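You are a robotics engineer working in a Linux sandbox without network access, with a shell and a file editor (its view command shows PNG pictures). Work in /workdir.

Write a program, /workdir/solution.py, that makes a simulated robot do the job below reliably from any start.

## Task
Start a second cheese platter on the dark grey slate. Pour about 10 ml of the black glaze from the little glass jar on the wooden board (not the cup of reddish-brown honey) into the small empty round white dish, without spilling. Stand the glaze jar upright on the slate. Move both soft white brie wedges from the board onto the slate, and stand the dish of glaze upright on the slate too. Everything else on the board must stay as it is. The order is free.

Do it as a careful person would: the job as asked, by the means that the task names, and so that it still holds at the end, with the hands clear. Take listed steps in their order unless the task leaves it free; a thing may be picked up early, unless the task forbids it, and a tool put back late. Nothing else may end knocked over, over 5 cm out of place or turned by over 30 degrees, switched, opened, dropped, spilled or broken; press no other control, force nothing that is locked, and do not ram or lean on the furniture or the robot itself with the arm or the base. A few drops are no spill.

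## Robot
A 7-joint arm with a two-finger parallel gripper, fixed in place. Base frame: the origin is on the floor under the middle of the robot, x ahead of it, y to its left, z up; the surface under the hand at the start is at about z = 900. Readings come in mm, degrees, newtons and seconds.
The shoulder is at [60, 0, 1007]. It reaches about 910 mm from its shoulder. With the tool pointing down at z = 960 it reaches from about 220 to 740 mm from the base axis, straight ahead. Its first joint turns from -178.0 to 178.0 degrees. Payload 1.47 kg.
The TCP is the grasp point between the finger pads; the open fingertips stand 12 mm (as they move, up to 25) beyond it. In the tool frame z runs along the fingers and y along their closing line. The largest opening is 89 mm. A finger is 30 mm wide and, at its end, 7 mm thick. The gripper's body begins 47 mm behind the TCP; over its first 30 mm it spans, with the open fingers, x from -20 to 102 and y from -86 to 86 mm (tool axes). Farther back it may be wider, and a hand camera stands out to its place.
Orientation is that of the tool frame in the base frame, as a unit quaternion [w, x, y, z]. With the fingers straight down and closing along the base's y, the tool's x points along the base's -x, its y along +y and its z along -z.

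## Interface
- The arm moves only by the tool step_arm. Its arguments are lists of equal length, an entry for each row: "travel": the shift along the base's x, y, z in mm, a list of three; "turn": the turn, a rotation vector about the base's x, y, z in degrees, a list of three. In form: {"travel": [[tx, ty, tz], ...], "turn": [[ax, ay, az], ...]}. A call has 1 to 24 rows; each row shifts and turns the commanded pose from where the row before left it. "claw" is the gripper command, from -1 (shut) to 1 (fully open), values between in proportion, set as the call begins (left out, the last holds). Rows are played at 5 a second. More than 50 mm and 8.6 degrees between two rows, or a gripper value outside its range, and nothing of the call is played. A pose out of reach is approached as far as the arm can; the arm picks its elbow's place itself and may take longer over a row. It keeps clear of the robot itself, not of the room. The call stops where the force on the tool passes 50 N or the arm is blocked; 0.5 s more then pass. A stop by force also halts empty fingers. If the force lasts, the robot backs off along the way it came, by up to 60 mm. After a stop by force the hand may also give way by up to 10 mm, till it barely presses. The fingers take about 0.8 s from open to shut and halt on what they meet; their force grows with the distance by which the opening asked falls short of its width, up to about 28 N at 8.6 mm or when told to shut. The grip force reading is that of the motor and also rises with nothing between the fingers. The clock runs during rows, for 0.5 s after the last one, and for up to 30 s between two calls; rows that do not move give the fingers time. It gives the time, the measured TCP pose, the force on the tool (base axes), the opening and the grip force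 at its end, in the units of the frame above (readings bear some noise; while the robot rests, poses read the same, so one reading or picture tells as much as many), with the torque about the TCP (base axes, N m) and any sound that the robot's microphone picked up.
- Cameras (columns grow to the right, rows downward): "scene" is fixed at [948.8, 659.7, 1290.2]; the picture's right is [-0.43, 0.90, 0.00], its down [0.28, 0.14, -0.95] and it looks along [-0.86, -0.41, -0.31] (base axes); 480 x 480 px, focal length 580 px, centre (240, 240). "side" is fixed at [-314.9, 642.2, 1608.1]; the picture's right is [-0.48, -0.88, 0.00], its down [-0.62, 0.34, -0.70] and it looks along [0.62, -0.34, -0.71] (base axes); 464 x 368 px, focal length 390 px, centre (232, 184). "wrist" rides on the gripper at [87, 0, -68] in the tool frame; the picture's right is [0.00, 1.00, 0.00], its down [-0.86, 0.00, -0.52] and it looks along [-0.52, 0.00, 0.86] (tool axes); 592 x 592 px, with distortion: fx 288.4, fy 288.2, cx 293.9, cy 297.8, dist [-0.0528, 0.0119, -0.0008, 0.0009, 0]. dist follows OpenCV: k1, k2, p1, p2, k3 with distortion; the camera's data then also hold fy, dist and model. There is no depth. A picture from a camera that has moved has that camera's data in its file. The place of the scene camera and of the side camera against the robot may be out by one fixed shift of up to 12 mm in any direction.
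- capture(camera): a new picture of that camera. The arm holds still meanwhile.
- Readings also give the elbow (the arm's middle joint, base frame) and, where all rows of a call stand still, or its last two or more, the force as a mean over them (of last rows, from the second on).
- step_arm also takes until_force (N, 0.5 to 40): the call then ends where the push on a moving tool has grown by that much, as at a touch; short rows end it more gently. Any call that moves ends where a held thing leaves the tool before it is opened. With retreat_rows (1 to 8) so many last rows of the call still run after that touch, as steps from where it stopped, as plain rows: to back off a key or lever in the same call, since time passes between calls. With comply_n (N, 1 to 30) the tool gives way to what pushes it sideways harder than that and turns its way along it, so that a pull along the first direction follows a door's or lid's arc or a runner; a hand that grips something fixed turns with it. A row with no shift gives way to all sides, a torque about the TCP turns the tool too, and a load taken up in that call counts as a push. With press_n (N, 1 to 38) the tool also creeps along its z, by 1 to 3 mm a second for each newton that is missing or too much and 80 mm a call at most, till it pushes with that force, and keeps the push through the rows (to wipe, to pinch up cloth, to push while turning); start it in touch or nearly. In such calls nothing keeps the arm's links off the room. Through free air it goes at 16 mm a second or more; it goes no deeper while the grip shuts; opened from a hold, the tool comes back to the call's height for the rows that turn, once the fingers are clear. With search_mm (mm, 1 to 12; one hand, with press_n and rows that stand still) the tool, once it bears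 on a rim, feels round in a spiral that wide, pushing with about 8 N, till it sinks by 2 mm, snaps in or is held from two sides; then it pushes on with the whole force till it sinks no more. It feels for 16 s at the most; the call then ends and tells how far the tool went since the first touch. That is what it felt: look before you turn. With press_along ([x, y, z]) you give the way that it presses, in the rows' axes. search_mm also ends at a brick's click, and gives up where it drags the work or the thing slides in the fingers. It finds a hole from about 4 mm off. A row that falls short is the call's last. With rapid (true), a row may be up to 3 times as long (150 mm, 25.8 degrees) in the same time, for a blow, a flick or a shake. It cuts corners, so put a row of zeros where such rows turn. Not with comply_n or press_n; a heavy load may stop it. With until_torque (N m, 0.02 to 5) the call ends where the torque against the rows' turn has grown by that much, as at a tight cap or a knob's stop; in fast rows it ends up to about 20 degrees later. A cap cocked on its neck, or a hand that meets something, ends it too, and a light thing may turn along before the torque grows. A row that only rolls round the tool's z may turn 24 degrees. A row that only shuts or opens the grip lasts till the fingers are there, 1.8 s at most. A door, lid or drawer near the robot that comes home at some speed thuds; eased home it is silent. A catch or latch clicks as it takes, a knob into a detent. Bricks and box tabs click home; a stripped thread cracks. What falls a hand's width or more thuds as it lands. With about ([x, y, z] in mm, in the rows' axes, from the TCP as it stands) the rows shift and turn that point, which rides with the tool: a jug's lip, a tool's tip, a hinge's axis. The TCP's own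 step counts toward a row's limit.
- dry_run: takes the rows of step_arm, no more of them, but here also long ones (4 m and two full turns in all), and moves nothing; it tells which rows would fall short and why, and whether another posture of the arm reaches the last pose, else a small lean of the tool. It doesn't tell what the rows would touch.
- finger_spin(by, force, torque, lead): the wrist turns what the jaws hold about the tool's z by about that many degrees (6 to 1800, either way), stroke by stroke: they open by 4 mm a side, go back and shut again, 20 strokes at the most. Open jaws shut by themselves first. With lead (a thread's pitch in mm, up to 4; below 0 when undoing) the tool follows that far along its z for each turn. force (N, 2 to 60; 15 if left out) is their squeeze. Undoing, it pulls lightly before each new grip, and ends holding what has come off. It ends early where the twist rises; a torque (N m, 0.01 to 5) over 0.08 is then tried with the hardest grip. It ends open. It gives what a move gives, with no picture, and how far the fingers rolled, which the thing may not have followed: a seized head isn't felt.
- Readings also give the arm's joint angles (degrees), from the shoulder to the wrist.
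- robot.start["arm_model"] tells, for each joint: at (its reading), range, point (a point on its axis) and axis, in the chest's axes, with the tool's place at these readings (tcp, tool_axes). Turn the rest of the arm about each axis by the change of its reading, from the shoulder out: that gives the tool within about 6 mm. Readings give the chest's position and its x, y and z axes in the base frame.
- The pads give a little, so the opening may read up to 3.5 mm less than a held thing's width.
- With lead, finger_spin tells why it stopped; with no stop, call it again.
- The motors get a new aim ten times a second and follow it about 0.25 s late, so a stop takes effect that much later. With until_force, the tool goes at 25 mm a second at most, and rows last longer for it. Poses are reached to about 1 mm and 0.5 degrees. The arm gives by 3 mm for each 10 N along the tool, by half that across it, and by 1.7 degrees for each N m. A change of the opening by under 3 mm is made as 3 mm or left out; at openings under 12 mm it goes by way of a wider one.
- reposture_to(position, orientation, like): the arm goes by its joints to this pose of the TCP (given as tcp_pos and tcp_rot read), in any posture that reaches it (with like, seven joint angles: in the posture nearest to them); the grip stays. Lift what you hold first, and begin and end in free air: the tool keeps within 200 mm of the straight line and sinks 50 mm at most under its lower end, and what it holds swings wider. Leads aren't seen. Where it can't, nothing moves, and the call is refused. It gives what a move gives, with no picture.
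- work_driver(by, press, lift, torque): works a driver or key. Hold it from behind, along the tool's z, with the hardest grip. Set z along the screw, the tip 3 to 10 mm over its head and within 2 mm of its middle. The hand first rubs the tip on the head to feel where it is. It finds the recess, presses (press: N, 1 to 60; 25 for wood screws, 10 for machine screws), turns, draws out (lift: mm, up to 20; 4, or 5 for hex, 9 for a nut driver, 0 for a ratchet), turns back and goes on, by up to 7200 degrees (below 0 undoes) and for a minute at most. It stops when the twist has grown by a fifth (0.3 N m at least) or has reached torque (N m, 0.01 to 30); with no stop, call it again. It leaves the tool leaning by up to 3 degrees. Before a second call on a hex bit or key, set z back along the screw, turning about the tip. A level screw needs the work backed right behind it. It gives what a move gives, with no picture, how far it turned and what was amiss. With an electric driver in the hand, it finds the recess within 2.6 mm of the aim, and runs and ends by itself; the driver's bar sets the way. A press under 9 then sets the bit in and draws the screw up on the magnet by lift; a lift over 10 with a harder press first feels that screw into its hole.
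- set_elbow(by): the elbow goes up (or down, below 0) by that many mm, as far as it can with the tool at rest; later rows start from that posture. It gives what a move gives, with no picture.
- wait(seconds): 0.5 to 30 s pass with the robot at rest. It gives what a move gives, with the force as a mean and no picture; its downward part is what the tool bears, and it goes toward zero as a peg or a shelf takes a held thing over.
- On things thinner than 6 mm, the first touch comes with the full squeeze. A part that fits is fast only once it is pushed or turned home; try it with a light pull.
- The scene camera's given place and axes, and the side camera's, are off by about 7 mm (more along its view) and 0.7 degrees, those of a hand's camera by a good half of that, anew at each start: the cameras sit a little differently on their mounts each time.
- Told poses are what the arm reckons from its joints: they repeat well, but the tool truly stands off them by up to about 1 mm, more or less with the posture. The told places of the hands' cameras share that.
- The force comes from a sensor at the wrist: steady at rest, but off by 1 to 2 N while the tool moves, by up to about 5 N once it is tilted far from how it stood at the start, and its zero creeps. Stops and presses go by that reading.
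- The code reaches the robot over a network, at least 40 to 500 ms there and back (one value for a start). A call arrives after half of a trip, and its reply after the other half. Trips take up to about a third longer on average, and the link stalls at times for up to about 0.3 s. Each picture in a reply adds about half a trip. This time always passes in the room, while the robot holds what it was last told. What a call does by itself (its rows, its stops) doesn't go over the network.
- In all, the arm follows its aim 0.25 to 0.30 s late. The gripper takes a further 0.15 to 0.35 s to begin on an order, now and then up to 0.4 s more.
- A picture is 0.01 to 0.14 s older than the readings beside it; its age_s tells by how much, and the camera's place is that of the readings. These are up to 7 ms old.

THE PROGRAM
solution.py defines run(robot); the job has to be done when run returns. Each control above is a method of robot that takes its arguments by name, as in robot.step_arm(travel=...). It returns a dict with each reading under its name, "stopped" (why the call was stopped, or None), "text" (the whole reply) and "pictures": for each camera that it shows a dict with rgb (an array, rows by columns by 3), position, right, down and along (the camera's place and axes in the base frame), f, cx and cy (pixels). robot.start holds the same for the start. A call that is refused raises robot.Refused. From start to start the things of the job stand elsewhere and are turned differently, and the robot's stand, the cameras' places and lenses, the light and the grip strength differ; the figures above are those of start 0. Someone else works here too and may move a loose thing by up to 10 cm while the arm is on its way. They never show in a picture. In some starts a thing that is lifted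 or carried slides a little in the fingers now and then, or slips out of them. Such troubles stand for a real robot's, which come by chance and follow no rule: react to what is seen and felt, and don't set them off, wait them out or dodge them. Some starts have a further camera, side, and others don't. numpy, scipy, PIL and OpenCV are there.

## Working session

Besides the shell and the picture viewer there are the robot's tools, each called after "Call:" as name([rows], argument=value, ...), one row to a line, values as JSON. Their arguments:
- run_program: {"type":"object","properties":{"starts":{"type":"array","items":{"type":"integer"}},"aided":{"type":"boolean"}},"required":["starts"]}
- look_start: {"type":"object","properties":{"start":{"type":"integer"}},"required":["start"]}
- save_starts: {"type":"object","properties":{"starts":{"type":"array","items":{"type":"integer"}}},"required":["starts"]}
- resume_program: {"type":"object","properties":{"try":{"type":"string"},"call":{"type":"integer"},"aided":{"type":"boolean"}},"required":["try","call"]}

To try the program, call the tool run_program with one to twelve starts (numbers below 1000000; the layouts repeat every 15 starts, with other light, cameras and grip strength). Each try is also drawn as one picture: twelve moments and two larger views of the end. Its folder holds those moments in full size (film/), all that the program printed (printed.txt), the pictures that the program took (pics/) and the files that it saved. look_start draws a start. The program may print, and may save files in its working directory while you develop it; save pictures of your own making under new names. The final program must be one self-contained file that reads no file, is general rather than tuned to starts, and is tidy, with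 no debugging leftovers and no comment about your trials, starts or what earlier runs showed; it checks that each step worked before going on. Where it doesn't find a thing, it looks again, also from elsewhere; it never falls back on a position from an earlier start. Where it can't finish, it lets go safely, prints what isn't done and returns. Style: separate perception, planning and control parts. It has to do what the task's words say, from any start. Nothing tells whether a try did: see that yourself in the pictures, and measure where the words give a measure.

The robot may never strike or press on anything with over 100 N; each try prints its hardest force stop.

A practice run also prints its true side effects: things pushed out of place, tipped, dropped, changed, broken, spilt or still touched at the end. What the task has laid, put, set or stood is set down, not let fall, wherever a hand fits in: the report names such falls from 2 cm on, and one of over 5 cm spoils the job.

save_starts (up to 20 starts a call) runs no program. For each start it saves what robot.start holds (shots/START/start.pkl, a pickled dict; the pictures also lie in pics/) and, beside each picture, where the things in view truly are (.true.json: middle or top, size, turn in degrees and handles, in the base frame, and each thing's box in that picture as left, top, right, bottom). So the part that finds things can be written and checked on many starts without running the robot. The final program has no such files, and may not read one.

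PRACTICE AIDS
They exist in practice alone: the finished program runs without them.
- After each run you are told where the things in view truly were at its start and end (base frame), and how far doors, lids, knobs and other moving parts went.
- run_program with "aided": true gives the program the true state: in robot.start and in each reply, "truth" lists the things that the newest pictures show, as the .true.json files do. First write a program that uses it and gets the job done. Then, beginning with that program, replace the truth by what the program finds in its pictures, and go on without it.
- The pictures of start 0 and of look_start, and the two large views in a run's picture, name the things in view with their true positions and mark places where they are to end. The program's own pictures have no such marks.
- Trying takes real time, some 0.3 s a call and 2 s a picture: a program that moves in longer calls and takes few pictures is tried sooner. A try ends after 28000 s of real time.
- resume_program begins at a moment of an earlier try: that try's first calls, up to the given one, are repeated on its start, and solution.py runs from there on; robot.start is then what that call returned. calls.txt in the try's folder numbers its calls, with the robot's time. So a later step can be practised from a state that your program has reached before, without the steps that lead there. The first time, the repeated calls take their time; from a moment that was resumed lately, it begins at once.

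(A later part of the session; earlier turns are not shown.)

Call:
run_program(starts=[15,16,17,22,25,26,28,29], aided=true)

```text
start 15: the program ran to its end; ended at 34 s after 22 calls; force stops 0; side effects: none; picture: runs/012_start15/film.png
truly, at the start (base frame, mm): small glaze jar middle [371.0, 579.0, 935.0], turned -45.0 degrees; dip dish middle [37.0, 535.0, 915.0], turned -28.0 degrees; slate top [316.0, 207.0, 909.0], turned 144.0 degrees; brie wedge middle [451.0, 514.0, 926.0]; brie wedge middle [439.0, 560.0, 926.0]; cured ham slice middle [-23.0, 831.0, 904.0], its own corners [[29.0, 814.0, 904.0], [-40.0, 876.0, 904.0], [-71.0, 848.0, 904.0], [-2.0, 777.0, 904.0]], 100% lying open
truly, at the end (base frame, mm): small glaze jar middle [371.0, 579.0, 935.0], turned -45.0 degrees; dip dish middle [37.0, 535.0, 915.0], turned -28.0 degrees; slate top [316.0, 207.0, 909.0], turned 144.0 degrees; brie wedge middle [451.0, 514.0, 926.0]; brie wedge middle [439.0, 560.0, 926.0]; slate middle [316.0, 207.0, 904.0], turned 144.0 degrees; cheese crumb middle [475.0, 418.0, 918.0], turned -45.0 degrees; cranberry cheese block middle [512.0, 437.0, 933.0], turned -47.0 degrees; cranberry cheese block middle [535.0, 419.0, 922.0], turned -45.0 degrees; almond middle [536.0, 487.0, 951.0], turned 159.0 degrees; cashew middle [528.0, 504.0, 959.0], turned 46.0 degrees; almond middle [523.0, 502.0, 950.0], turned -107.0 degrees
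truly, parts that move: hob power key slides from 0 (shut) to 2 (open) mm: -0 at the start, -0 to -0 on the way, -0 at the end; hob minus key slides from 0 (shut) to 2 (open) mm: -0 at the start, -0 to -0 on the way, -0 at the end
o0 [ 0.7 -0.6 -0.3] [-0.2  0.1 -0.1] 0 30.0 79 [18.9, -37.5, 0.2, 118.2, 0.4, 69.2, -0.4]
o1 [-1.1  0.6  0.8] [0.1 0.  0. ] 0 30.0 79 [35.7, -38.4, 11.0, 117.5, 11.4, 70.7, -9.2]
o2 [-0.3  0.2  0.3] [0.2 0.3 0.3] 0 30.0 79 [55.4, -42.0, 21.4, 116.7, 24.0, 74.5, -19.4]
c0 [-0.2  0.5 -0.3] [ 0.2 -0.1  0.2] 60 20.0 77 [40.4, 10.9, 2.2, 86.2, 18.5, 75.6, -70.0]
c1 [-0.5 -0.4  0.5] [ 0.  -0.1 -0. ] 0 50.0 57 [36.1, -17.3, 21.4, 141.8, 27.6, 4.9, -21.3]
c2 [-0.8  0.4 -0.1] [ 0.1 -0.3  0.2] -60 20.0 76 [-57.9, -24.5, 108.7, 85.9, 7.2, 74.3, 54.4]
c3 [-0.3  0.1  0.4] [ 0.2 -0.1  0.1] 0 25.0 160 [-65.5, -8.9, 117.1, 109.9, 12.2, 41.7, -8.0]
w0 [-0.2  0.3 -0.1] [ 0.2 -0.2  0. ] 0 30.0 177 [-69.5, -12.6, 120.0, 115.2, 20.9, 29.8, -14.3]
j [-0.4  0.6  0.5] [ 0.3  0.  -0.1] 0 30.0 169 [-66.1, -13.3, 125.1, 111.7, 19.7, 31.8, -13.3]
d [-0.4  0.7  0.4] [0.3 0.3 0.3] 0 30.0 87 [-48.4, 19.4, 142.8, 135.3, -23.2, 32.2, 17.3]
s [-0.5  0.3  0.2] [0. 0. 0.] -52 30.0 10 [-83.0, 56.0, 167.7, 141.2, -40.3, 96.2, 92.5]

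start 16: the program ran to its end; ended at 38 s after 22 calls; force stops 0; side effects: none; picture: runs/012_start16/film.png
truly, at the start (base frame, mm): small glaze jar middle [441.0, 579.0, 935.0], turned -45.0 degrees; dip dish middle [-10.0, 508.0, 915.0], turned 45.0 degrees; slate top [378.0, 360.0, 909.0], turned 140.0 degrees; brie wedge middle [521.0, 514.0, 926.0]; brie wedge middle [509.0, 560.0, 926.0]
truly, at the end (base frame, mm): small glaze jar middle [441.0, 579.0, 935.0], turned -45.0 degrees; dip dish middle [-10.0, 508.0, 915.0], turned 45.0 degrees; slate top [378.0, 360.0, 909.0], turned 140.0 degrees; brie wedge middle [521.0, 514.0, 926.0]; brie wedge middle [509.0, 560.0, 926.0]; slate middle [378.0, 360.0, 904.0], turned 140.0 degrees; cheese crumb middle [546.0, 418.0, 918.0], turned -45.0 degrees; cranberry cheese block middle [582.0, 437.0, 933.0], turned -47.0 degrees; cranberry cheese block middle [605.0, 419.0, 922.0], turned -45.0 degrees; cashew middle [599.0, 504.0, 959.0], turned 46.0 degrees; almond middle [594.0, 502.0, 950.0], turned -107.0 degrees; almond middle [606.0, 487.0, 951.0], turned 159.0 degrees; almond middle [592.0, 521.0, 959.0], turned 50.0 degrees; almond middle [610.0, 503.0, 957.0], turned 42.0 degrees; peanut middle [615.0, 496.0, 956.0], turned 56.0 degrees; peanut middle [603.0, 516.0, 962.0], turned 41.0 degrees
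o0 [-0.1 -0.1 -0.5] [-0.3  0.1  0.1] 0 30.0 78 [14.3, -37.7, 0.1, 118.4, 0.4, 69.1, -0.1]
o1 [-0.   0.   0.8] [ 0.5  0.1 -0.1] 0 30.0 78 [31.2, -38.3, 10.7, 117.4, 11.1, 70.9, -9.4]
o2 [ 0.1 -0.  -0. ] [ 0.3  0.3 -0.3] 0 30.0 78 [51.3, -41.8, 20.9, 116.7, 23.9, 74.6, -20.0]
c0 [ 0.3 -0.2  0.1] [-0.1  0.1 -0.2] 60 20.0 42 [34.3, 20.5, 5.3, 73.2, 16.6, 78.3, -68.0]
c1 [ 0.3 -0.4 -0.1] [ 0.3  0.  -0.2] 0 50.0 95 [31.2, -8.4, 19.9, 134.4, 14.8, 3.9, -12.1]
c2 [ 0.1 -0.1  0.7] [ 0.4  0.  -0.3] -60 20.0 42 [29.3, 26.6, 46.3, 71.2, -38.7, 85.8, 78.2]
c3 [-0.7  0.2  0.1] [ 0.3 -0.1 -0. ] 0 25.0 122 [-1.2, 21.6, 59.2, 98.7, -27.1, 47.0, 17.0]
w0 [-0.  -0.6  0.5] [ 0.3 -0.  -0.2] 0 30.0 142 [-0.4, 23.3, 54.6, 103.9, -32.7, 35.2, 21.1]
j [-0.4 -0.4  0.8] [0.2 0.1 0.1] 0 30.0 136 [7.2, 23.8, 56.4, 102.3, -33.4, 37.1, 21.5]
d [-0.2 -0.4 -0.1] [-0.1  0.2  0.1] 0 30.0 68 [-33.9, 28.9, 135.2, 138.8, -37.1, 36.5, 27.1]
s [ 0.3 -0.9  0.8] [ 0.5 -0.  -0.1] 0 30.0 69 [-73.7, 54.0, 141.9, 136.6, -47.0, 66.1, 36.0]

start 17: the program ran to its end; ended at 34 s after 22 calls; force stops 0; side effects: none; picture: runs/012_start17/film.png
truly, at the start (base frame, mm): small glaze jar middle [371.0, 579.0, 935.0], turned -45.0 degrees; dip dish middle [31.0, 658.0, 915.0], turned -131.0 degrees; slate top [303.0, 272.0, 909.0], turned 61.0 degrees; brie wedge middle [451.0, 514.0, 926.0]; brie wedge middle [439.0, 560.0, 926.0]; slate middle [303.0, 272.0, 904.0], turned 61.0 degrees
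truly, at the end (base frame, mm): small glaze jar middle [371.0, 579.0, 935.0], turned -45.0 degrees; dip dish middle [31.0, 658.0, 915.0], turned -131.0 degrees; slate top [303.0, 272.0, 909.0], turned 61.0 degrees; brie wedge middle [451.0, 514.0, 926.0]; brie wedge middle [439.0, 560.0, 926.0]; slate middle [303.0, 272.0, 904.0], turned 61.0 degrees; cheese crumb middle [475.0, 418.0, 918.0], turned -45.0 degrees; cranberry cheese block middle [512.0, 437.0, 933.0], turned -47.0 degrees; cranberry cheese block middle [535.0, 419.0, 922.0], turned -45.0 degrees; almond middle [536.0, 486.0, 951.0], turned 159.0 degrees; cashew middle [528.0, 504.0, 959.0], turned 46.0 degrees; almond middle [523.0, 502.0, 950.0], turned -107.0 degrees; almond middle [522.0, 521.0, 959.0], turned 50.0 degrees; almond middle [539.0, 502.0, 957.0], turned 42.0 degrees; peanut middle [545.0, 496.0, 956.0], turned 56.0 degrees; peanut middle [552.0, 487.0, 952.0], turned -33.0 degrees
truly, parts that move: hob power key slides from 0 (shut) to 2 (open) mm: -0 at the start, -0 to -0 on the way, -0 at the end; hob minus key slides from 0 (shut) to 2 (open) mm: -0 at the start, -0 to -0 on the way, -0 at the end
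o0 [ 0.2 -0.2 -0.2] [-0.1  0.1  0. ] 0 30.0 79 [19.0, -37.5, 0.2, 118.2, 0.2, 69.2, -0.1]
o1 [-0.5  0.1  0.2] [ 0.3 -0.1 -0.2] 0 30.0 79 [35.9, -38.2, 10.7, 117.4, 11.3, 70.9, -9.3]
o2 [-0.   0.   0.3] [-0.   0.3 -0.4] 0 30.0 79 [55.8, -41.9, 21.1, 116.9, 24.1, 74.3, -20.0]
c0 [ 0.3  0.2 -0.5] [ 0.2 -0.2  0.1] 60 20.0 77 [40.5, 11.1, 2.0, 85.8, 18.5, 76.0, -70.2]
c1 [-0.8  0.4  0.5] [ 0.2  0.1 -0.3] 0 50.0 57 [36.0, -17.2, 21.4, 141.7, 27.5, 5.2, -21.6]
c2 [ 0.3  0.4 -0.4] [-0.1  0.   0.2] -60 20.0 76 [-57.5, -24.3, 108.4, 86.5, 6.9, 73.6, 54.5]
c3 [0.2 0.2 0.2] [-0.1 -0.1 -0. ] 0 25.0 160 [-65.6, -8.8, 117.0, 110.0, 12.8, 41.4, -8.7]
w0 [ 0.1 -0.1  0.5] [ 0.1 -0.2 -0.2] 0 30.0 177 [-69.6, -12.5, 119.9, 115.2, 21.3, 29.9, -15.0]
j [-0.3  0.   0.6] [ 0.2 -0.1  0. ] 0 30.0 168 [-66.2, -13.2, 125.2, 111.7, 20.0, 31.8, -13.5]
d [ 0.1 -0.6  0.1] [ 0.1 -0.1 -0. ] 0 30.0 163 [-46.0, -10.1, 136.6, 111.0, 12.8, 32.1, -8.7]
s [ 0.4 -0.7  0.2] [ 0.2 -0.2 -0.1] -34 30.0 13 [-85.0, 58.4, 166.9, 144.3, -39.1, 82.7, 70.0]

start 22: the program ran to its end; ended at 40 s after 22 calls; force stops 0; side effects: none; picture: runs/012_start22/film.png
truly, at the start (base frame, mm): small glaze jar middle [441.0, 579.0, 935.0], turned -45.0 degrees; dip dish middle [30.0, 511.0, 915.0], turned -151.0 degrees; slate top [247.0, 392.0, 909.0], turned 56.0 degrees; brie wedge middle [521.0, 514.0, 926.0]; brie wedge middle [509.0, 560.0, 926.0]; slate middle [247.0, 392.0, 904.0], turned 56.0 degrees; emmental wedge middle [391.0, 630.0, 924.0], turned -45.0 degrees; emmental wedge middle [415.0, 657.0, 935.0], turned -44.0 degrees
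truly, at the end (base frame, mm): small glaze jar middle [441.0, 579.0, 935.0], turned -45.0 degrees; dip dish middle [30.0, 511.0, 915.0], turned -151.0 degrees; slate top [247.0, 392.0, 909.0], turned 56.0 degrees; brie wedge middle [521.0, 514.0, 926.0]; brie wedge middle [509.0, 560.0, 926.0]; slate middle [247.0, 392.0, 904.0], turned 56.0 degrees; cheese crumb middle [546.0, 418.0, 918.0], turned -45.0 degrees; emmental wedge middle [391.0, 630.0, 924.0], turned -45.0 degrees; cranberry cheese block middle [582.0, 437.0, 933.0], turned -47.0 degrees; emmental wedge middle [415.0, 657.0, 935.0], turned -44.0 degrees; cranberry cheese block middle [605.0, 419.0, 922.0], turned -45.0 degrees; almond middle [586.0, 504.0, 951.0], turned -92.0 degrees
o0 [-0.1  0.1 -0.2] [ 0.1 -0.2  0.2] 0 30.0 79 [14.7, -37.2, 0.2, 117.8, -0.1, 69.7, 0.3]
o1 [0.  0.  0.1] [-0.3  0.1 -0. ] 0 30.0 79 [31.8, -38.5, 10.3, 117.9, 11.3, 70.2, -9.1]
o2 [ 0.3 -0.8  0.2] [-0.2  0.  -0.4] 0 30.0 79 [51.9, -41.9, 20.5, 117.0, 23.9, 74.3, -19.8]
c0 [-0.1 -0.4  0.5] [-0.2 -0.2 -0.1] 59 20.0 42 [34.9, 20.5, 4.6, 73.0, 17.2, 78.7, -67.9]
c1 [-0.5 -0.2  0.2] [-0.2 -0.  -0.5] 0 50.0 95 [32.6, -8.5, 19.0, 134.6, 16.6, 3.5, -13.7]
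c2 [-0.1 -0.7  0.4] [-0.2  0.4 -0.3] -60 20.0 41 [28.5, 26.4, 47.0, 71.8, -38.9, 85.1, 78.6]
c3 [ 0.4 -0.3  0.4] [-0.1  0.3 -0.2] 0 25.0 121 [-2.1, 21.8, 60.2, 99.1, -27.9, 46.3, 17.3]
w0 [-0.3  0.2 -0.3] [-0.2 -0.   0. ] 0 30.0 141 [-0.9, 23.7, 55.3, 103.9, -33.4, 35.0, 21.8]
j [-0.5 -0.1  0.1] [-0.3  0.  -0.2] 0 30.0 135 [6.6, 24.2, 57.3, 102.3, -33.9, 36.8, 21.7]
d [-0.5 -0.6  0.3] [-0.3 -0.3  0. ] 0 30.0 68 [-37.7, 29.8, 134.6, 139.0, -37.8, 36.5, 27.6]
s [-0.  -0.4  0.8] [-0.3 -0.   0. ] 0 30.0 43 [-66.6, 59.9, 150.3, 143.0, -41.9, 67.4, 34.5]

start 25: the program ran to its end; ended at 46 s after 22 calls; force stops 0; side effects: none; picture: runs/012_start25/film.png
truly, at the start (base frame, mm): small glaze jar middle [406.0, 614.0, 935.0], turned -45.0 degrees; dip dish middle [175.0, 723.0, 915.0], turned -134.0 degrees; slate top [347.0, 296.0, 909.0], turned 118.0 degrees; brie wedge middle [486.0, 549.0, 926.0]; brie wedge middle [474.0, 595.0, 926.0]; slate middle [347.0, 296.0, 904.0], turned 118.0 degrees
truly, at the end (base frame, mm): small glaze jar middle [406.0, 614.0, 935.0], turned -45.0 degrees; dip dish middle [175.0, 723.0, 915.0], turned -134.0 degrees; slate top [347.0, 296.0, 909.0], turned 118.0 degrees; brie wedge middle [486.0, 549.0, 926.0]; brie wedge middle [474.0, 595.0, 926.0]; slate middle [347.0, 296.0, 904.0], turned 118.0 degrees; cheese crumb middle [511.0, 453.0, 918.0], turned -45.0 degrees; cranberry cheese block middle [547.0, 472.0, 933.0], turned -47.0 degrees; cranberry cheese block middle [570.0, 454.0, 922.0], turned -45.0 degrees; cashew middle [564.0, 540.0, 959.0], turned 46.0 degrees; almond middle [574.0, 538.0, 957.0], turned 42.0 degrees; peanut middle [580.0, 531.0, 956.0], turned 56.0 degrees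; peanut middle [587.0, 523.0, 952.0], turned -33.0 degrees; almond middle [557.0, 556.0, 959.0], turned 50.0 degrees; peanut middle [568.0, 552.0, 962.0], turned 41.0 degrees; peanut middle [590.0, 532.0, 953.0], turned -3.0 degrees
truly, parts that move: hob power key slides from 0 (shut) to 2 (open) mm: -0 at the start, -0 to -0 on the way, -0 at the end
o0 [ 0.3  0.1 -0.4] [ 0.1  0.1 -0.1] 0 30.0 80 [18.2, -37.2, 0.4, 117.9, 0.2, 69.3, -0.2]
o1 [-0.6 -0.2  0.3] [-0.  -0.3 -0. ] 0 30.0 80 [35.0, -38.2, 10.7, 117.4, 11.6, 70.7, -9.4]
o2 [-1.1 -0.6  0.6] [ 0.1 -0.1 -0.1] 0 30.0 80 [54.8, -41.9, 21.2, 116.6, 24.3, 74.6, -19.7]
c0 [-0.7 -0.6 -0.1] [-0.1  0.2  0.3] 59 20.0 36 [37.8, 21.6, 6.6, 71.6, 15.8, 78.4, -66.6]
c1 [-0.6 -0.4  0.8] [-0.1 -0.1  0.1] 0 50.0 102 [34.6, -7.4, 20.3, 133.5, 12.3, 3.5, -9.5]
c2 [-0.9 -0.1  0.7] [ 0.  -0.1 -0. ] -59 20.0 36 [36.3, 27.1, 42.2, 69.2, -37.2, 85.5, 77.3]
c3 [-0.9 -0.4  0.9] [-0.1 -0.2  0.1] 0 25.0 115 [7.0, 21.3, 54.5, 97.3, -25.0, 46.6, 15.7]
w0 [-1.  -0.2  0.8] [ 0.1 -0.2 -0. ] 0 30.0 136 [7.6, 22.9, 50.5, 102.6, -30.1, 34.9, 19.5]
j [-1.4  0.2  0.5] [ 0.1 -0.3  0.1] 0 30.0 123 [16.5, 25.1, 51.6, 98.8, -32.0, 37.9, 20.5]
d [-1.1 -0.2  1. ] [ 0.2 -0.1  0.2] 0 30.0 94 [40.0, 31.5, 52.3, 89.6, -37.1, 43.4, 22.0]
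s [-1.  -1.1  0.6] [-0.2 -0.1  0. ] 0 30.0 32 [12.5, -58.9, 20.5, 146.5, 30.0, 63.1, -25.1]

start 26: the program ran to its end; ended at 35 s after 22 calls; force stops 0; side effects: none; picture: runs/012_start26/film.png
truly, at the start (base frame, mm): small glaze jar middle [621.0, 97.0, 935.0], turned -90.0 degrees; dip dish middle [421.0, 340.0, 915.0], turned -134.0 degrees; slate top [405.0, 93.0, 909.0], turned -98.0 degrees; brie wedge middle [632.0, -6.0, 926.0]; brie wedge middle [656.0, 36.0, 926.0]; cured ham slice middle [522.0, 553.0, 904.0], its own corners [[546.0, 505.0, 904.0], [541.0, 597.0, 904.0], [500.0, 600.0, 904.0], [498.0, 500.0, 904.0]], 100% lying open
truly, at the end (base frame, mm): small glaze jar middle [621.0, 97.0, 935.0], turned -90.0 degrees; dip dish middle [421.0, 340.0, 915.0], turned -134.0 degrees; slate top [405.0, 93.0, 909.0], turned -98.0 degrees; brie wedge middle [632.0, -6.0, 926.0]; brie wedge middle [656.0, 36.0, 926.0]; slate middle [405.0, 93.0, 904.0], turned -98.0 degrees; emmental wedge middle [622.0, 168.0, 924.0], turned -90.0 degrees; cheese crumb middle [582.0, -91.0, 918.0], turned -90.0 degrees; emmental wedge middle [658.0, 171.0, 935.0], turned -89.0 degrees; cranberry cheese block middle [621.0, -103.0, 933.0], turned -92.0 degrees; almond middle [671.0, -58.0, 951.0], turned -137.0 degrees; almond middle [672.0, -67.0, 943.0], turned -109.0 degrees; almond middle [687.0, -51.0, 959.0], turned 5.0 degrees; almond middle [675.0, -65.0, 950.0], turned -152.0 degrees; cashew middle [680.0, -67.0, 959.0], turned 1.0 degrees; cranberry cheese block middle [624.0, -132.0, 922.0], turned -90.0 degrees
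truly, parts that move: hob power key slides from 0 (shut) to 2 (open) mm: -0 at the start, -0 to -0 on the way, -0 at the end
o0 [-0.7 -0.5 -0.5] [-0.3  0.1  0.1] 0 30.0 79 [-33.7, -37.3, 0.0, 118.0, 0.2, 69.4, 0.0]
o1 [1.3 0.8 0.9] [0.5 0.1 0.1] 0 30.0 79 [-15.3, -38.1, 10.1, 117.6, 9.9, 70.1, -8.1]
o2 [0.9 1.4 0.7] [ 0.1  0.  -0.1] 0 30.0 79 [3.7, -41.4, 20.8, 116.6, 23.5, 74.1, -19.2]
c0 [0.9 0.2 0. ] [-0.2  0.3  0.1] 61 20.0 136 [-4.1, -4.3, -8.0, 104.2, 19.0, 73.2, -73.0]
c1 [ 1.3 -0.3  0.6] [ 0.3 -0.3 -0.3] 0 50.0 -8 [-11.9, -34.0, 17.2, 154.2, 31.9, 10.0, -23.9]
c2 [1.3 0.8 0.7] [ 0.1 -0.2 -0.3] -61 20.0 135 [-68.9, -18.8, 73.1, 103.7, 1.0, 71.3, 58.0]
c3 [1.1 0.6 0.4] [ 0.3 -0.  -0.3] 0 25.0 134 [-42.4, -13.7, 41.5, 125.8, 14.7, 40.2, -10.8]
w0 [0.8 1.  0.7] [ 0.6 -0.1 -0.1] 0 30.0 110 [-43.6, -9.6, 42.7, 131.2, 12.7, 26.4, -9.1]
j [1.  0.9 1.2] [ 0.6  0.1 -0. ] 0 30.0 112 [-38.6, -12.2, 47.5, 130.4, 17.0, 28.7, -12.2]
d [1.3 0.2 0.6] [ 0.1  0.4 -0.1] 0 30.0 54 [-3.8, -32.8, 43.5, 141.2, 39.2, 38.0, -28.7]
s [1.2 0.  0.6] [ 0.1  0.  -0.3] -34 30.0 6 [-6.0, -66.4, 23.7, 147.7, 10.4, 68.3, 22.7]

start 28: the program ran to its end; ended at 36 s after 22 calls; force stops 0; side effects: none; picture: runs/012_start28/film.png
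truly, at the start (base frame, mm): small glaze jar middle [671.0, 47.0, 935.0], turned -90.0 degrees; dip dish middle [534.0, 53.0, 915.0], turned 116.0 degrees; slate top [370.0, -254.0, 909.0], turned -65.0 degrees; brie wedge middle [682.0, -56.0, 926.0]; brie wedge middle [706.0, -15.0, 926.0]; slate middle [370.0, -254.0, 904.0], turned -65.0 degrees; cranberry cheese block middle [671.0, -153.0, 933.0], turned -92.0 degrees; emmental wedge middle [672.0, 118.0, 924.0], turned -90.0 degrees; cashew middle [730.0, -117.0, 959.0], turned 1.0 degrees; almond middle [737.0, -101.0, 959.0], turned 5.0 degrees; cranberry cheese block middle [674.0, -182.0, 922.0], turned -90.0 degrees; almond middle [725.0, -115.0, 950.0], turned -152.0 degrees; almond middle [723.0, -135.0, 951.0], turned 114.0 degrees; peanut middle [742.0, -112.0, 962.0], turned -4.0 degrees; almond middle [736.0, -126.0, 957.0], turned -3.0 degrees; almond middle [740.0, -109.0, 954.0], turned -24.0 degrees
truly, at the end (base frame, mm): small glaze jar middle [671.0, 47.0, 935.0], turned -90.0 degrees; dip dish middle [534.0, 53.0, 915.0], turned 116.0 degrees; slate top [370.0, -254.0, 909.0], turned -65.0 degrees; brie wedge middle [682.0, -56.0, 926.0]; brie wedge middle [706.0, -15.0, 926.0]; slate middle [370.0, -254.0, 904.0], turned -65.0 degrees; cheese crumb middle [632.0, -141.0, 918.0], turned -90.0 degrees; cranberry cheese block middle [671.0, -153.0, 933.0], turned -92.0 degrees; cranberry cheese block middle [674.0, -182.0, 922.0], turned -90.0 degrees; hob power key middle [515.0, -531.0, 906.0], slid to -0.0 (shut 0.0, open 2.0); almond middle [723.0, -135.0, 951.0], turned 114.0 degrees
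truly, parts that move: hob power key slides from 0 (shut) to 2 (open) mm: -0 at the start, -0 to -0 on the way, -0 at the end
o0 [-0.2 -0.4 -0.6] [-0.2 -0.  -0.2] 0 30.0 79 [-37.9, -37.4, -0.3, 118.0, -0.1, 69.5, -0.1]
o1 [0.1 1.  0.6] [0.3 0.1 0.1] 0 30.0 79 [-19.5, -38.2, 9.5, 117.8, 9.8, 70.2, -8.0]
o2 [0.3 0.4 1. ] [0.2 0.1 0.3] 0 30.0 79 [0.5, -41.2, 20.0, 116.7, 22.3, 73.9, -18.1]
c0 [ 0.6 -0.   0.4] [0.  0.1 0.1] 60 20.0 97 [-10.1, 5.8, -6.2, 92.4, 19.8, 74.9, -71.9]
c1 [0.1 0.2 0.6] [0.2 0.3 0.2] 0 50.0 34 [-16.8, -22.4, 16.9, 146.7, 26.6, 4.9, -20.3]
c2 [0.4 1.1 0.8] [ 0.  -0.1  0.1] -60 20.0 97 [-102.2, -22.9, 96.8, 92.7, 6.5, 72.8, 54.6]
c3 [0.1 1.2 0.9] [ 0.1 -0.  -0. ] 0 25.0 177 [-74.1, -2.4, 70.3, 116.0, 3.5, 39.8, -2.3]
w0 [0.9 1.3 0.9] [ 0.  -0.1  0.1] 0 30.0 157 [-71.7, 6.5, 67.7, 120.4, -12.3, 27.7, 8.9]
j [-0.  1.  1.] [0.1 0.3 0.4] 0 30.0 151 [-69.3, -2.2, 73.5, 122.7, 3.4, 27.6, -1.9]
d [-0.1  1.3  1.2] [0.1 0.3 0.1] 0 30.0 39 [-34.5, -35.7, 37.9, 144.7, 37.2, 38.4, -26.9]
s [0.1 0.8 0.9] [0.2 0.2 0. ] 0 30.0 19 [-19.8, -58.6, -12.0, 148.7, -18.0, 59.9, 15.5]

start 29: the program ran to its end; ended at 36 s after 22 calls; force stops 0; side effects: none; picture: runs/012_start29/film.png
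truly, at the start (base frame, mm): small glaze jar middle [406.0, 543.0, 935.0], turned -45.0 degrees; dip dish middle [192.0, 655.0, 915.0], turned -8.0 degrees; slate top [336.0, 193.0, 909.0], turned 132.0 degrees; brie wedge middle [486.0, 478.0, 926.0]; brie wedge middle [474.0, 525.0, 926.0]
truly, at the end (base frame, mm): small glaze jar middle [406.0, 543.0, 935.0], turned -45.0 degrees; dip dish middle [192.0, 655.0, 915.0], turned -8.0 degrees; slate top [336.0, 193.0, 909.0], turned 132.0 degrees; brie wedge middle [486.0, 478.0, 926.0]; brie wedge middle [474.0, 525.0, 926.0]; slate middle [336.0, 193.0, 904.0], turned 132.0 degrees; cheese crumb middle [511.0, 383.0, 918.0], turned -45.0 degrees; cranberry cheese block middle [547.0, 402.0, 933.0], turned -47.0 degrees; cranberry cheese block middle [570.0, 383.0, 922.0], turned -45.0 degrees; almond middle [551.0, 469.0, 951.0], turned -92.0 degrees; cashew middle [564.0, 469.0, 959.0], turned 46.0 degrees; almond middle [557.0, 485.0, 959.0], turned 50.0 degrees
truly, parts that move: hob power key slides from 0 (shut) to 2 (open) mm: -0 at the start, -0 to -0 on the way, -0 at the end
o0 [ 0.2 -0.3 -0.2] [-0.3 -0.2  0.1] 0 30.0 80 [14.6, -37.0, 0.1, 117.7, 0.4, 69.5, -0.1]
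o1 [-0.1  0.2 -0.3] [-0.1  0.3 -0.3] 0 30.0 80 [31.7, -38.3, 10.5, 117.8, 11.3, 70.1, -9.6]
o2 [-0.2 -0.2  0.4] [ 0.   0.1 -0.3] 0 30.0 80 [51.7, -41.5, 20.9, 116.6, 23.9, 74.3, -19.8]
c0 [-0.   0.5  0.5] [-0.3  0.2 -0.1] 60 20.0 81 [37.1, 9.4, 0.9, 88.0, 19.0, 74.9, -70.9]
c1 [-0.5  0.1 -0. ] [ 0.2  0.1 -0.1] 0 50.0 52 [32.0, -18.4, 21.2, 142.8, 28.3, 5.1, -22.0]
c2 [-0.2  0.4 -0.4] [ 0.4  0.2 -0.5] -60 20.0 82 [-58.6, -24.2, 105.3, 88.0, 6.9, 73.4, 53.7]
c3 [-0.3  0.5 -0.4] [ 0.3  0.4 -0.3] 0 25.0 165 [-65.7, -7.5, 113.5, 111.5, 10.4, 40.7, -7.4]
w0 [-0.1  0.8 -0.5] [ 0.4  0.3 -0.1] 0 30.0 173 [-71.0, -12.2, 117.1, 116.3, 20.6, 29.2, -14.3]
j [-0.2  1.3  0. ] [0.2 0.4 0. ] 0 30.0 180 [-63.1, -11.6, 118.3, 114.8, 18.6, 30.4, -12.8]
d [-0.2  0.5 -0.3] [ 0.1  0.2 -0.1] 0 30.0 153 [-55.8, -14.2, 131.2, 107.9, 18.9, 33.6, -12.8]
s [0.2 0.1 0.6] [ 0.3  0.  -0.3] -51 30.0 16 [-89.2, 54.7, 167.4, 140.8, -40.3, 94.4, 90.6]
```

```bash
cd /workdir; ls; ls runs | tail -30; cat src/00_head.py src/20_reach.py src/30_arm.py
```

```text
dev
pics
runs
shots
solution.py
src
start0
tmp
002_start3
003_start3
004_start5
005_start9
006_start9
007_start9
008_start9
009_start9
010_start9
011_start9
012_start15
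012_start16
012_start17
012_start22
012_start25
012_start26
012_start28
012_start29
"""Start a second cheese platter on the slate.

The empty dish goes onto the slate first, so that nothing brimming is carried. The glaze is
poured into it there, the jar is stood beside it and the two brie wedges follow.
Lengths are in mm, angles in degrees, forces in N, all in the robot's base frame.
"""
from dataclasses import dataclass, replace

import cv2
import numpy as np
from scipy.optimize import least_squares
from scipy.spatial.transform import Rotation

# ------------------------------------------------------------------ the things and the hand

COUNTER_Z = 900.0
BOARD_Z = COUNTER_Z + 16.0
SLATE_Z = COUNTER_Z + 9.0
SLATE_HALF = np.array([150.0, 100.0])
DISH_RADIUS, DISH_HEIGHT = 42.5, 29.5
JAR_RADIUS, JAR_LIP_RADIUS, JAR_HEIGHT = 21.0, 17.0, 39.0
WEDGE_HEIGHT = 19.0
GLAZE_WANTED = 10.0  # ml

SHOULDER = np.array([60.0, 0.0, 1007.0])
FULL_OPENING = 89.0
FINGER_HALF_WIDTH = 15.0
UP = np.array([0.0, 0.0, 1.0])
TCP = np.zeros(3)


class Trouble(Exception):
    """A step did not work; the text says why."""


# ------------------------------------------------------------------ geometry

def sin(angle):
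    return np.sin(np.radians(angle))


def cos(angle):
    return np.cos(np.radians(angle))


def wrap(angle):
    return (angle + 180.0) % 360.0 - 180.0


def toward(angle):
    """The level unit vector at this angle from the base's x."""
    return np.array([cos(angle), sin(angle), 0.0])


def angle_of(vector):
    return float(np.degrees(np.arctan2(vector[1], vector[0])))


def bearing(point):
    """The direction in which the shoulder sees a point."""
    return angle_of(point[:2] - SHOULDER[:2])


def apart(a, b):
    """The level distance between two points."""
    return float(np.hypot(a[0] - b[0], a[1] - b[1]))


def at_height(point, z):
    return np.array([point[0], point[1], z])


def turned(rotation_vector):
    return Rotation.from_rotvec(rotation_vector, degrees=True).as_matrix()


def turn_between(before, after):
    return Rotation.from_matrix(after @ before.T).as_rotvec(degrees=True)


def finger_length(opening):
    """How far the fingertips stand beyond the TCP; they swing on 55 mm links."""
    return np.sqrt(55.0 ** 2 - (35.5 - (FULL_OPENING - opening) / 2) ** 2) - 30.0


@dataclass(frozen=True)
class Pose:
    """A pose of the tool. The camera's side of the hand faces `heading`; from straight down,
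    the fingers swing toward the heading by `lean` and then about it by `roll`."""
    pos: np.ndarray
    heading: float
    lean: float
    roll: float = 0.0

    @property
    def rot(self):
        ahead = toward(self.heading)
        across = np.cross(ahead, UP)
        down = np.column_stack([ahead, across, -UP])
        return turned(ahead * self.roll) @ turned(across * self.lean) @ down

    def point(self, local):
        return self.pos + self.rot @ local

    def local(self, point):
        return self.rot.T @ (point - self.pos)

    def moved(self, shift):
        return replace(self, pos=self.pos + shift)


def pose_with(local, point, heading, lean, roll=0.0):
    """The pose in which the tool's point `local` lies at `point`."""
    pose = Pose(np.asarray(point, float), heading, lean, roll)
    return pose.moved(-pose.rot @ local)


# ------------------------------------------------------------------ planning

def reach_margin(pose):
    """By how much the wrist stays inside the shell in which the arm moves easily."""
    fingers = pose.rot[:, 2]
    wrist = pose.pos - 247.0 * fingers - SHOULDER
    forearm = toward(angle_of(wrist))
    offset = forearm - fingers * (forearm @ fingers)
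    wrist = wrist - 76.0 * offset / np.linalg.norm(offset)
    stretch = np.linalg.norm(wrist)
    outward = wrist @ toward(bearing(pose.pos))
    return min(630.0 - stretch, stretch - 270.0, outward - 110.0)


def best_reachable(options):
    """Of (cost, pose) pairs, the pose that is cheapest once lack of reach is counted."""
    return min(options, key=lambda option: option[0] + 5.0 * max(0.0, -reach_margin(option[1])))[1]


def viewing_pose(camera, eye, heading=None):
    """A pose with the hand camera at `eye`, looking down as straight as the arm's reach allows."""
    heading = bearing(eye) if heading is None else heading
    return best_reachable([(0.3 * abs(swing) + abs(lean - 30.0), pose_with(camera, eye, heading + swing, lean))
                           for swing in range(-90, 91, 15) for lean in (10.0, 20.0, 30.0, 40.0)])


# ------------------------------------------------------------------ control

class Arm:
    """Moves the tool along smooth paths and keeps the latest readings."""
    ROWS_PER_SECOND = 5
    ROWS_PER_CALL = 22

    def __init__(self, robot):
        self.robot = robot
        self.reading = robot.start
        self.pose = None
        self._aim_at_reading()

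    @property
    def opening(self):
        return self.reading["gripper_width"]

    @property
    def squeeze(self):
        return self.reading["grasp_force"]

    def measured(self):
        w, x, y, z = self.reading["tcp_rot"]
        return np.array(self.reading["tcp_pos"], float), Rotation.from_quat([x, y, z, w]).as_matrix()

    def _aim_at_reading(self):
        self.aim = self.measured()

    def repose(self, pose):
        """Go by the joints to `pose`, with the elbow up and the wrist in the middle of its range."""
        x, y, z, w = Rotation.from_matrix(pose.rot).as_quat().tolist()
        self.reading = self.robot.reposture_to(position=pose.pos.tolist(), orientation=[w, x, y, z],
                                               like=[bearing(pose.pos), -20, 0, 115, 0, 60, 0])
        self.pose = pose
        self._aim_at_reading()

    def _rows(self, poses):
        pos, rot = self.aim
        travel, turn = [], []
        for pose in poses:
            travel.append((pose.pos - pos).tolist())
            turn.append(turn_between(rot, pose.rot).tolist())
            pos, rot = pose.pos, pose.rot
        return {"travel": travel, "turn": turn}

    def _play(self, poses, **options):
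        """Play a row for each pose; tells whether the call ran to its end."""
        self.reading = self.robot.step_arm(**self._rows(poses), **options)
        pos, rot = self.measured()
        self.pose = poses[-1]
        self.aim = self.pose.pos, self.pose.rot
        if self.reading["stopped"] is None and np.linalg.norm(pos - self.pose.pos) < 8.0:
            return True
        nearest = min(poses, key=lambda pose: np.linalg.norm(pose.pos - pos)
                      + 3.0 * np.linalg.norm(turn_between(rot, pose.rot)))
        self.pose = replace(nearest, pos=pos)
        self._aim_at_reading()
        return False

    def can_follow(self, poses):
        return "would fall short" not in self.robot.dry_run(**self._rows(poses))

    def go(self, target, speed=220.0, spin=38.0, about=TCP):
        """Ease to `target`, at no more than `speed` and `spin` a second."""
        start = self.pose
        sample = [between(start, target, share, about) for share in np.linspace(0, 1, 9)]
        seconds = 8 * max(max(np.linalg.norm(b.pos - a.pos) / speed, np.linalg.norm(turn_between(a.rot, b.rot)) / spin)
                          for a, b in zip(sample, sample[1:]))
        rows = max(1, int(np.ceil(seconds * self.ROWS_PER_SECOND * np.pi / 2)))
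        legs = -(-rows // self.ROWS_PER_CALL)
        rows = -(-rows // legs)
        eased = (1 - np.cos(np.pi * np.arange(1, rows + 1) / rows)) / 2
        for leg in range(legs):
            poses = [between(start, target, (leg + share) / legs, about) for share in eased]
            if not self._play(poses + poses[-1:]):
                raise Trouble(f"the arm did not get through: {self.reading['stopped']}")

    def feel(self, target, force, speed):
        """Creep straight to `target`; tells whether a touch of `force` ended the way early."""
        start = self.pose
        rows = max(1, int(np.ceil(np.linalg.norm(target.pos - start.pos) / speed * self.ROWS_PER_SECOND)))
        poses = [between(start, target, row / rows) for row in range(1, rows + 1)]
        return not all(self._play(poses[first:first + self.ROWS_PER_CALL], until_force=force)
                       for first in range(0, rows, self.ROWS_PER_CALL))

    def grip(self, opening):
        claw = float(np.clip(2 * opening / FULL_OPENING - 1, -1, 1))
        self.reading = self.robot.step_arm(travel=[[0, 0, 0]] * 2, turn=[[0, 0, 0]] * 2, claw=claw)

    def rest(self, seconds):
        self.reading = self.robot.wait(seconds=seconds)


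def between(start, end, share, about=TCP):
    """The pose part way from `start` to `end`; the tool's point `about` swings round the shoulder."""
    def mix(a, b):
        return a + (b - a) * share

    a, b = start.point(about), end.point(about)
    point = mix(a, b)
    if apart(a, b) > 200.0:
        point = at_height(SHOULDER, point[2]) + mix(apart(a, SHOULDER), apart(b, SHOULDER)) * toward(mix(bearing(a), bearing(b)))
    return pose_with(about, point, mix(start.heading, end.heading), mix(start.lean, end.lean), mix(start.roll, end.roll))
```

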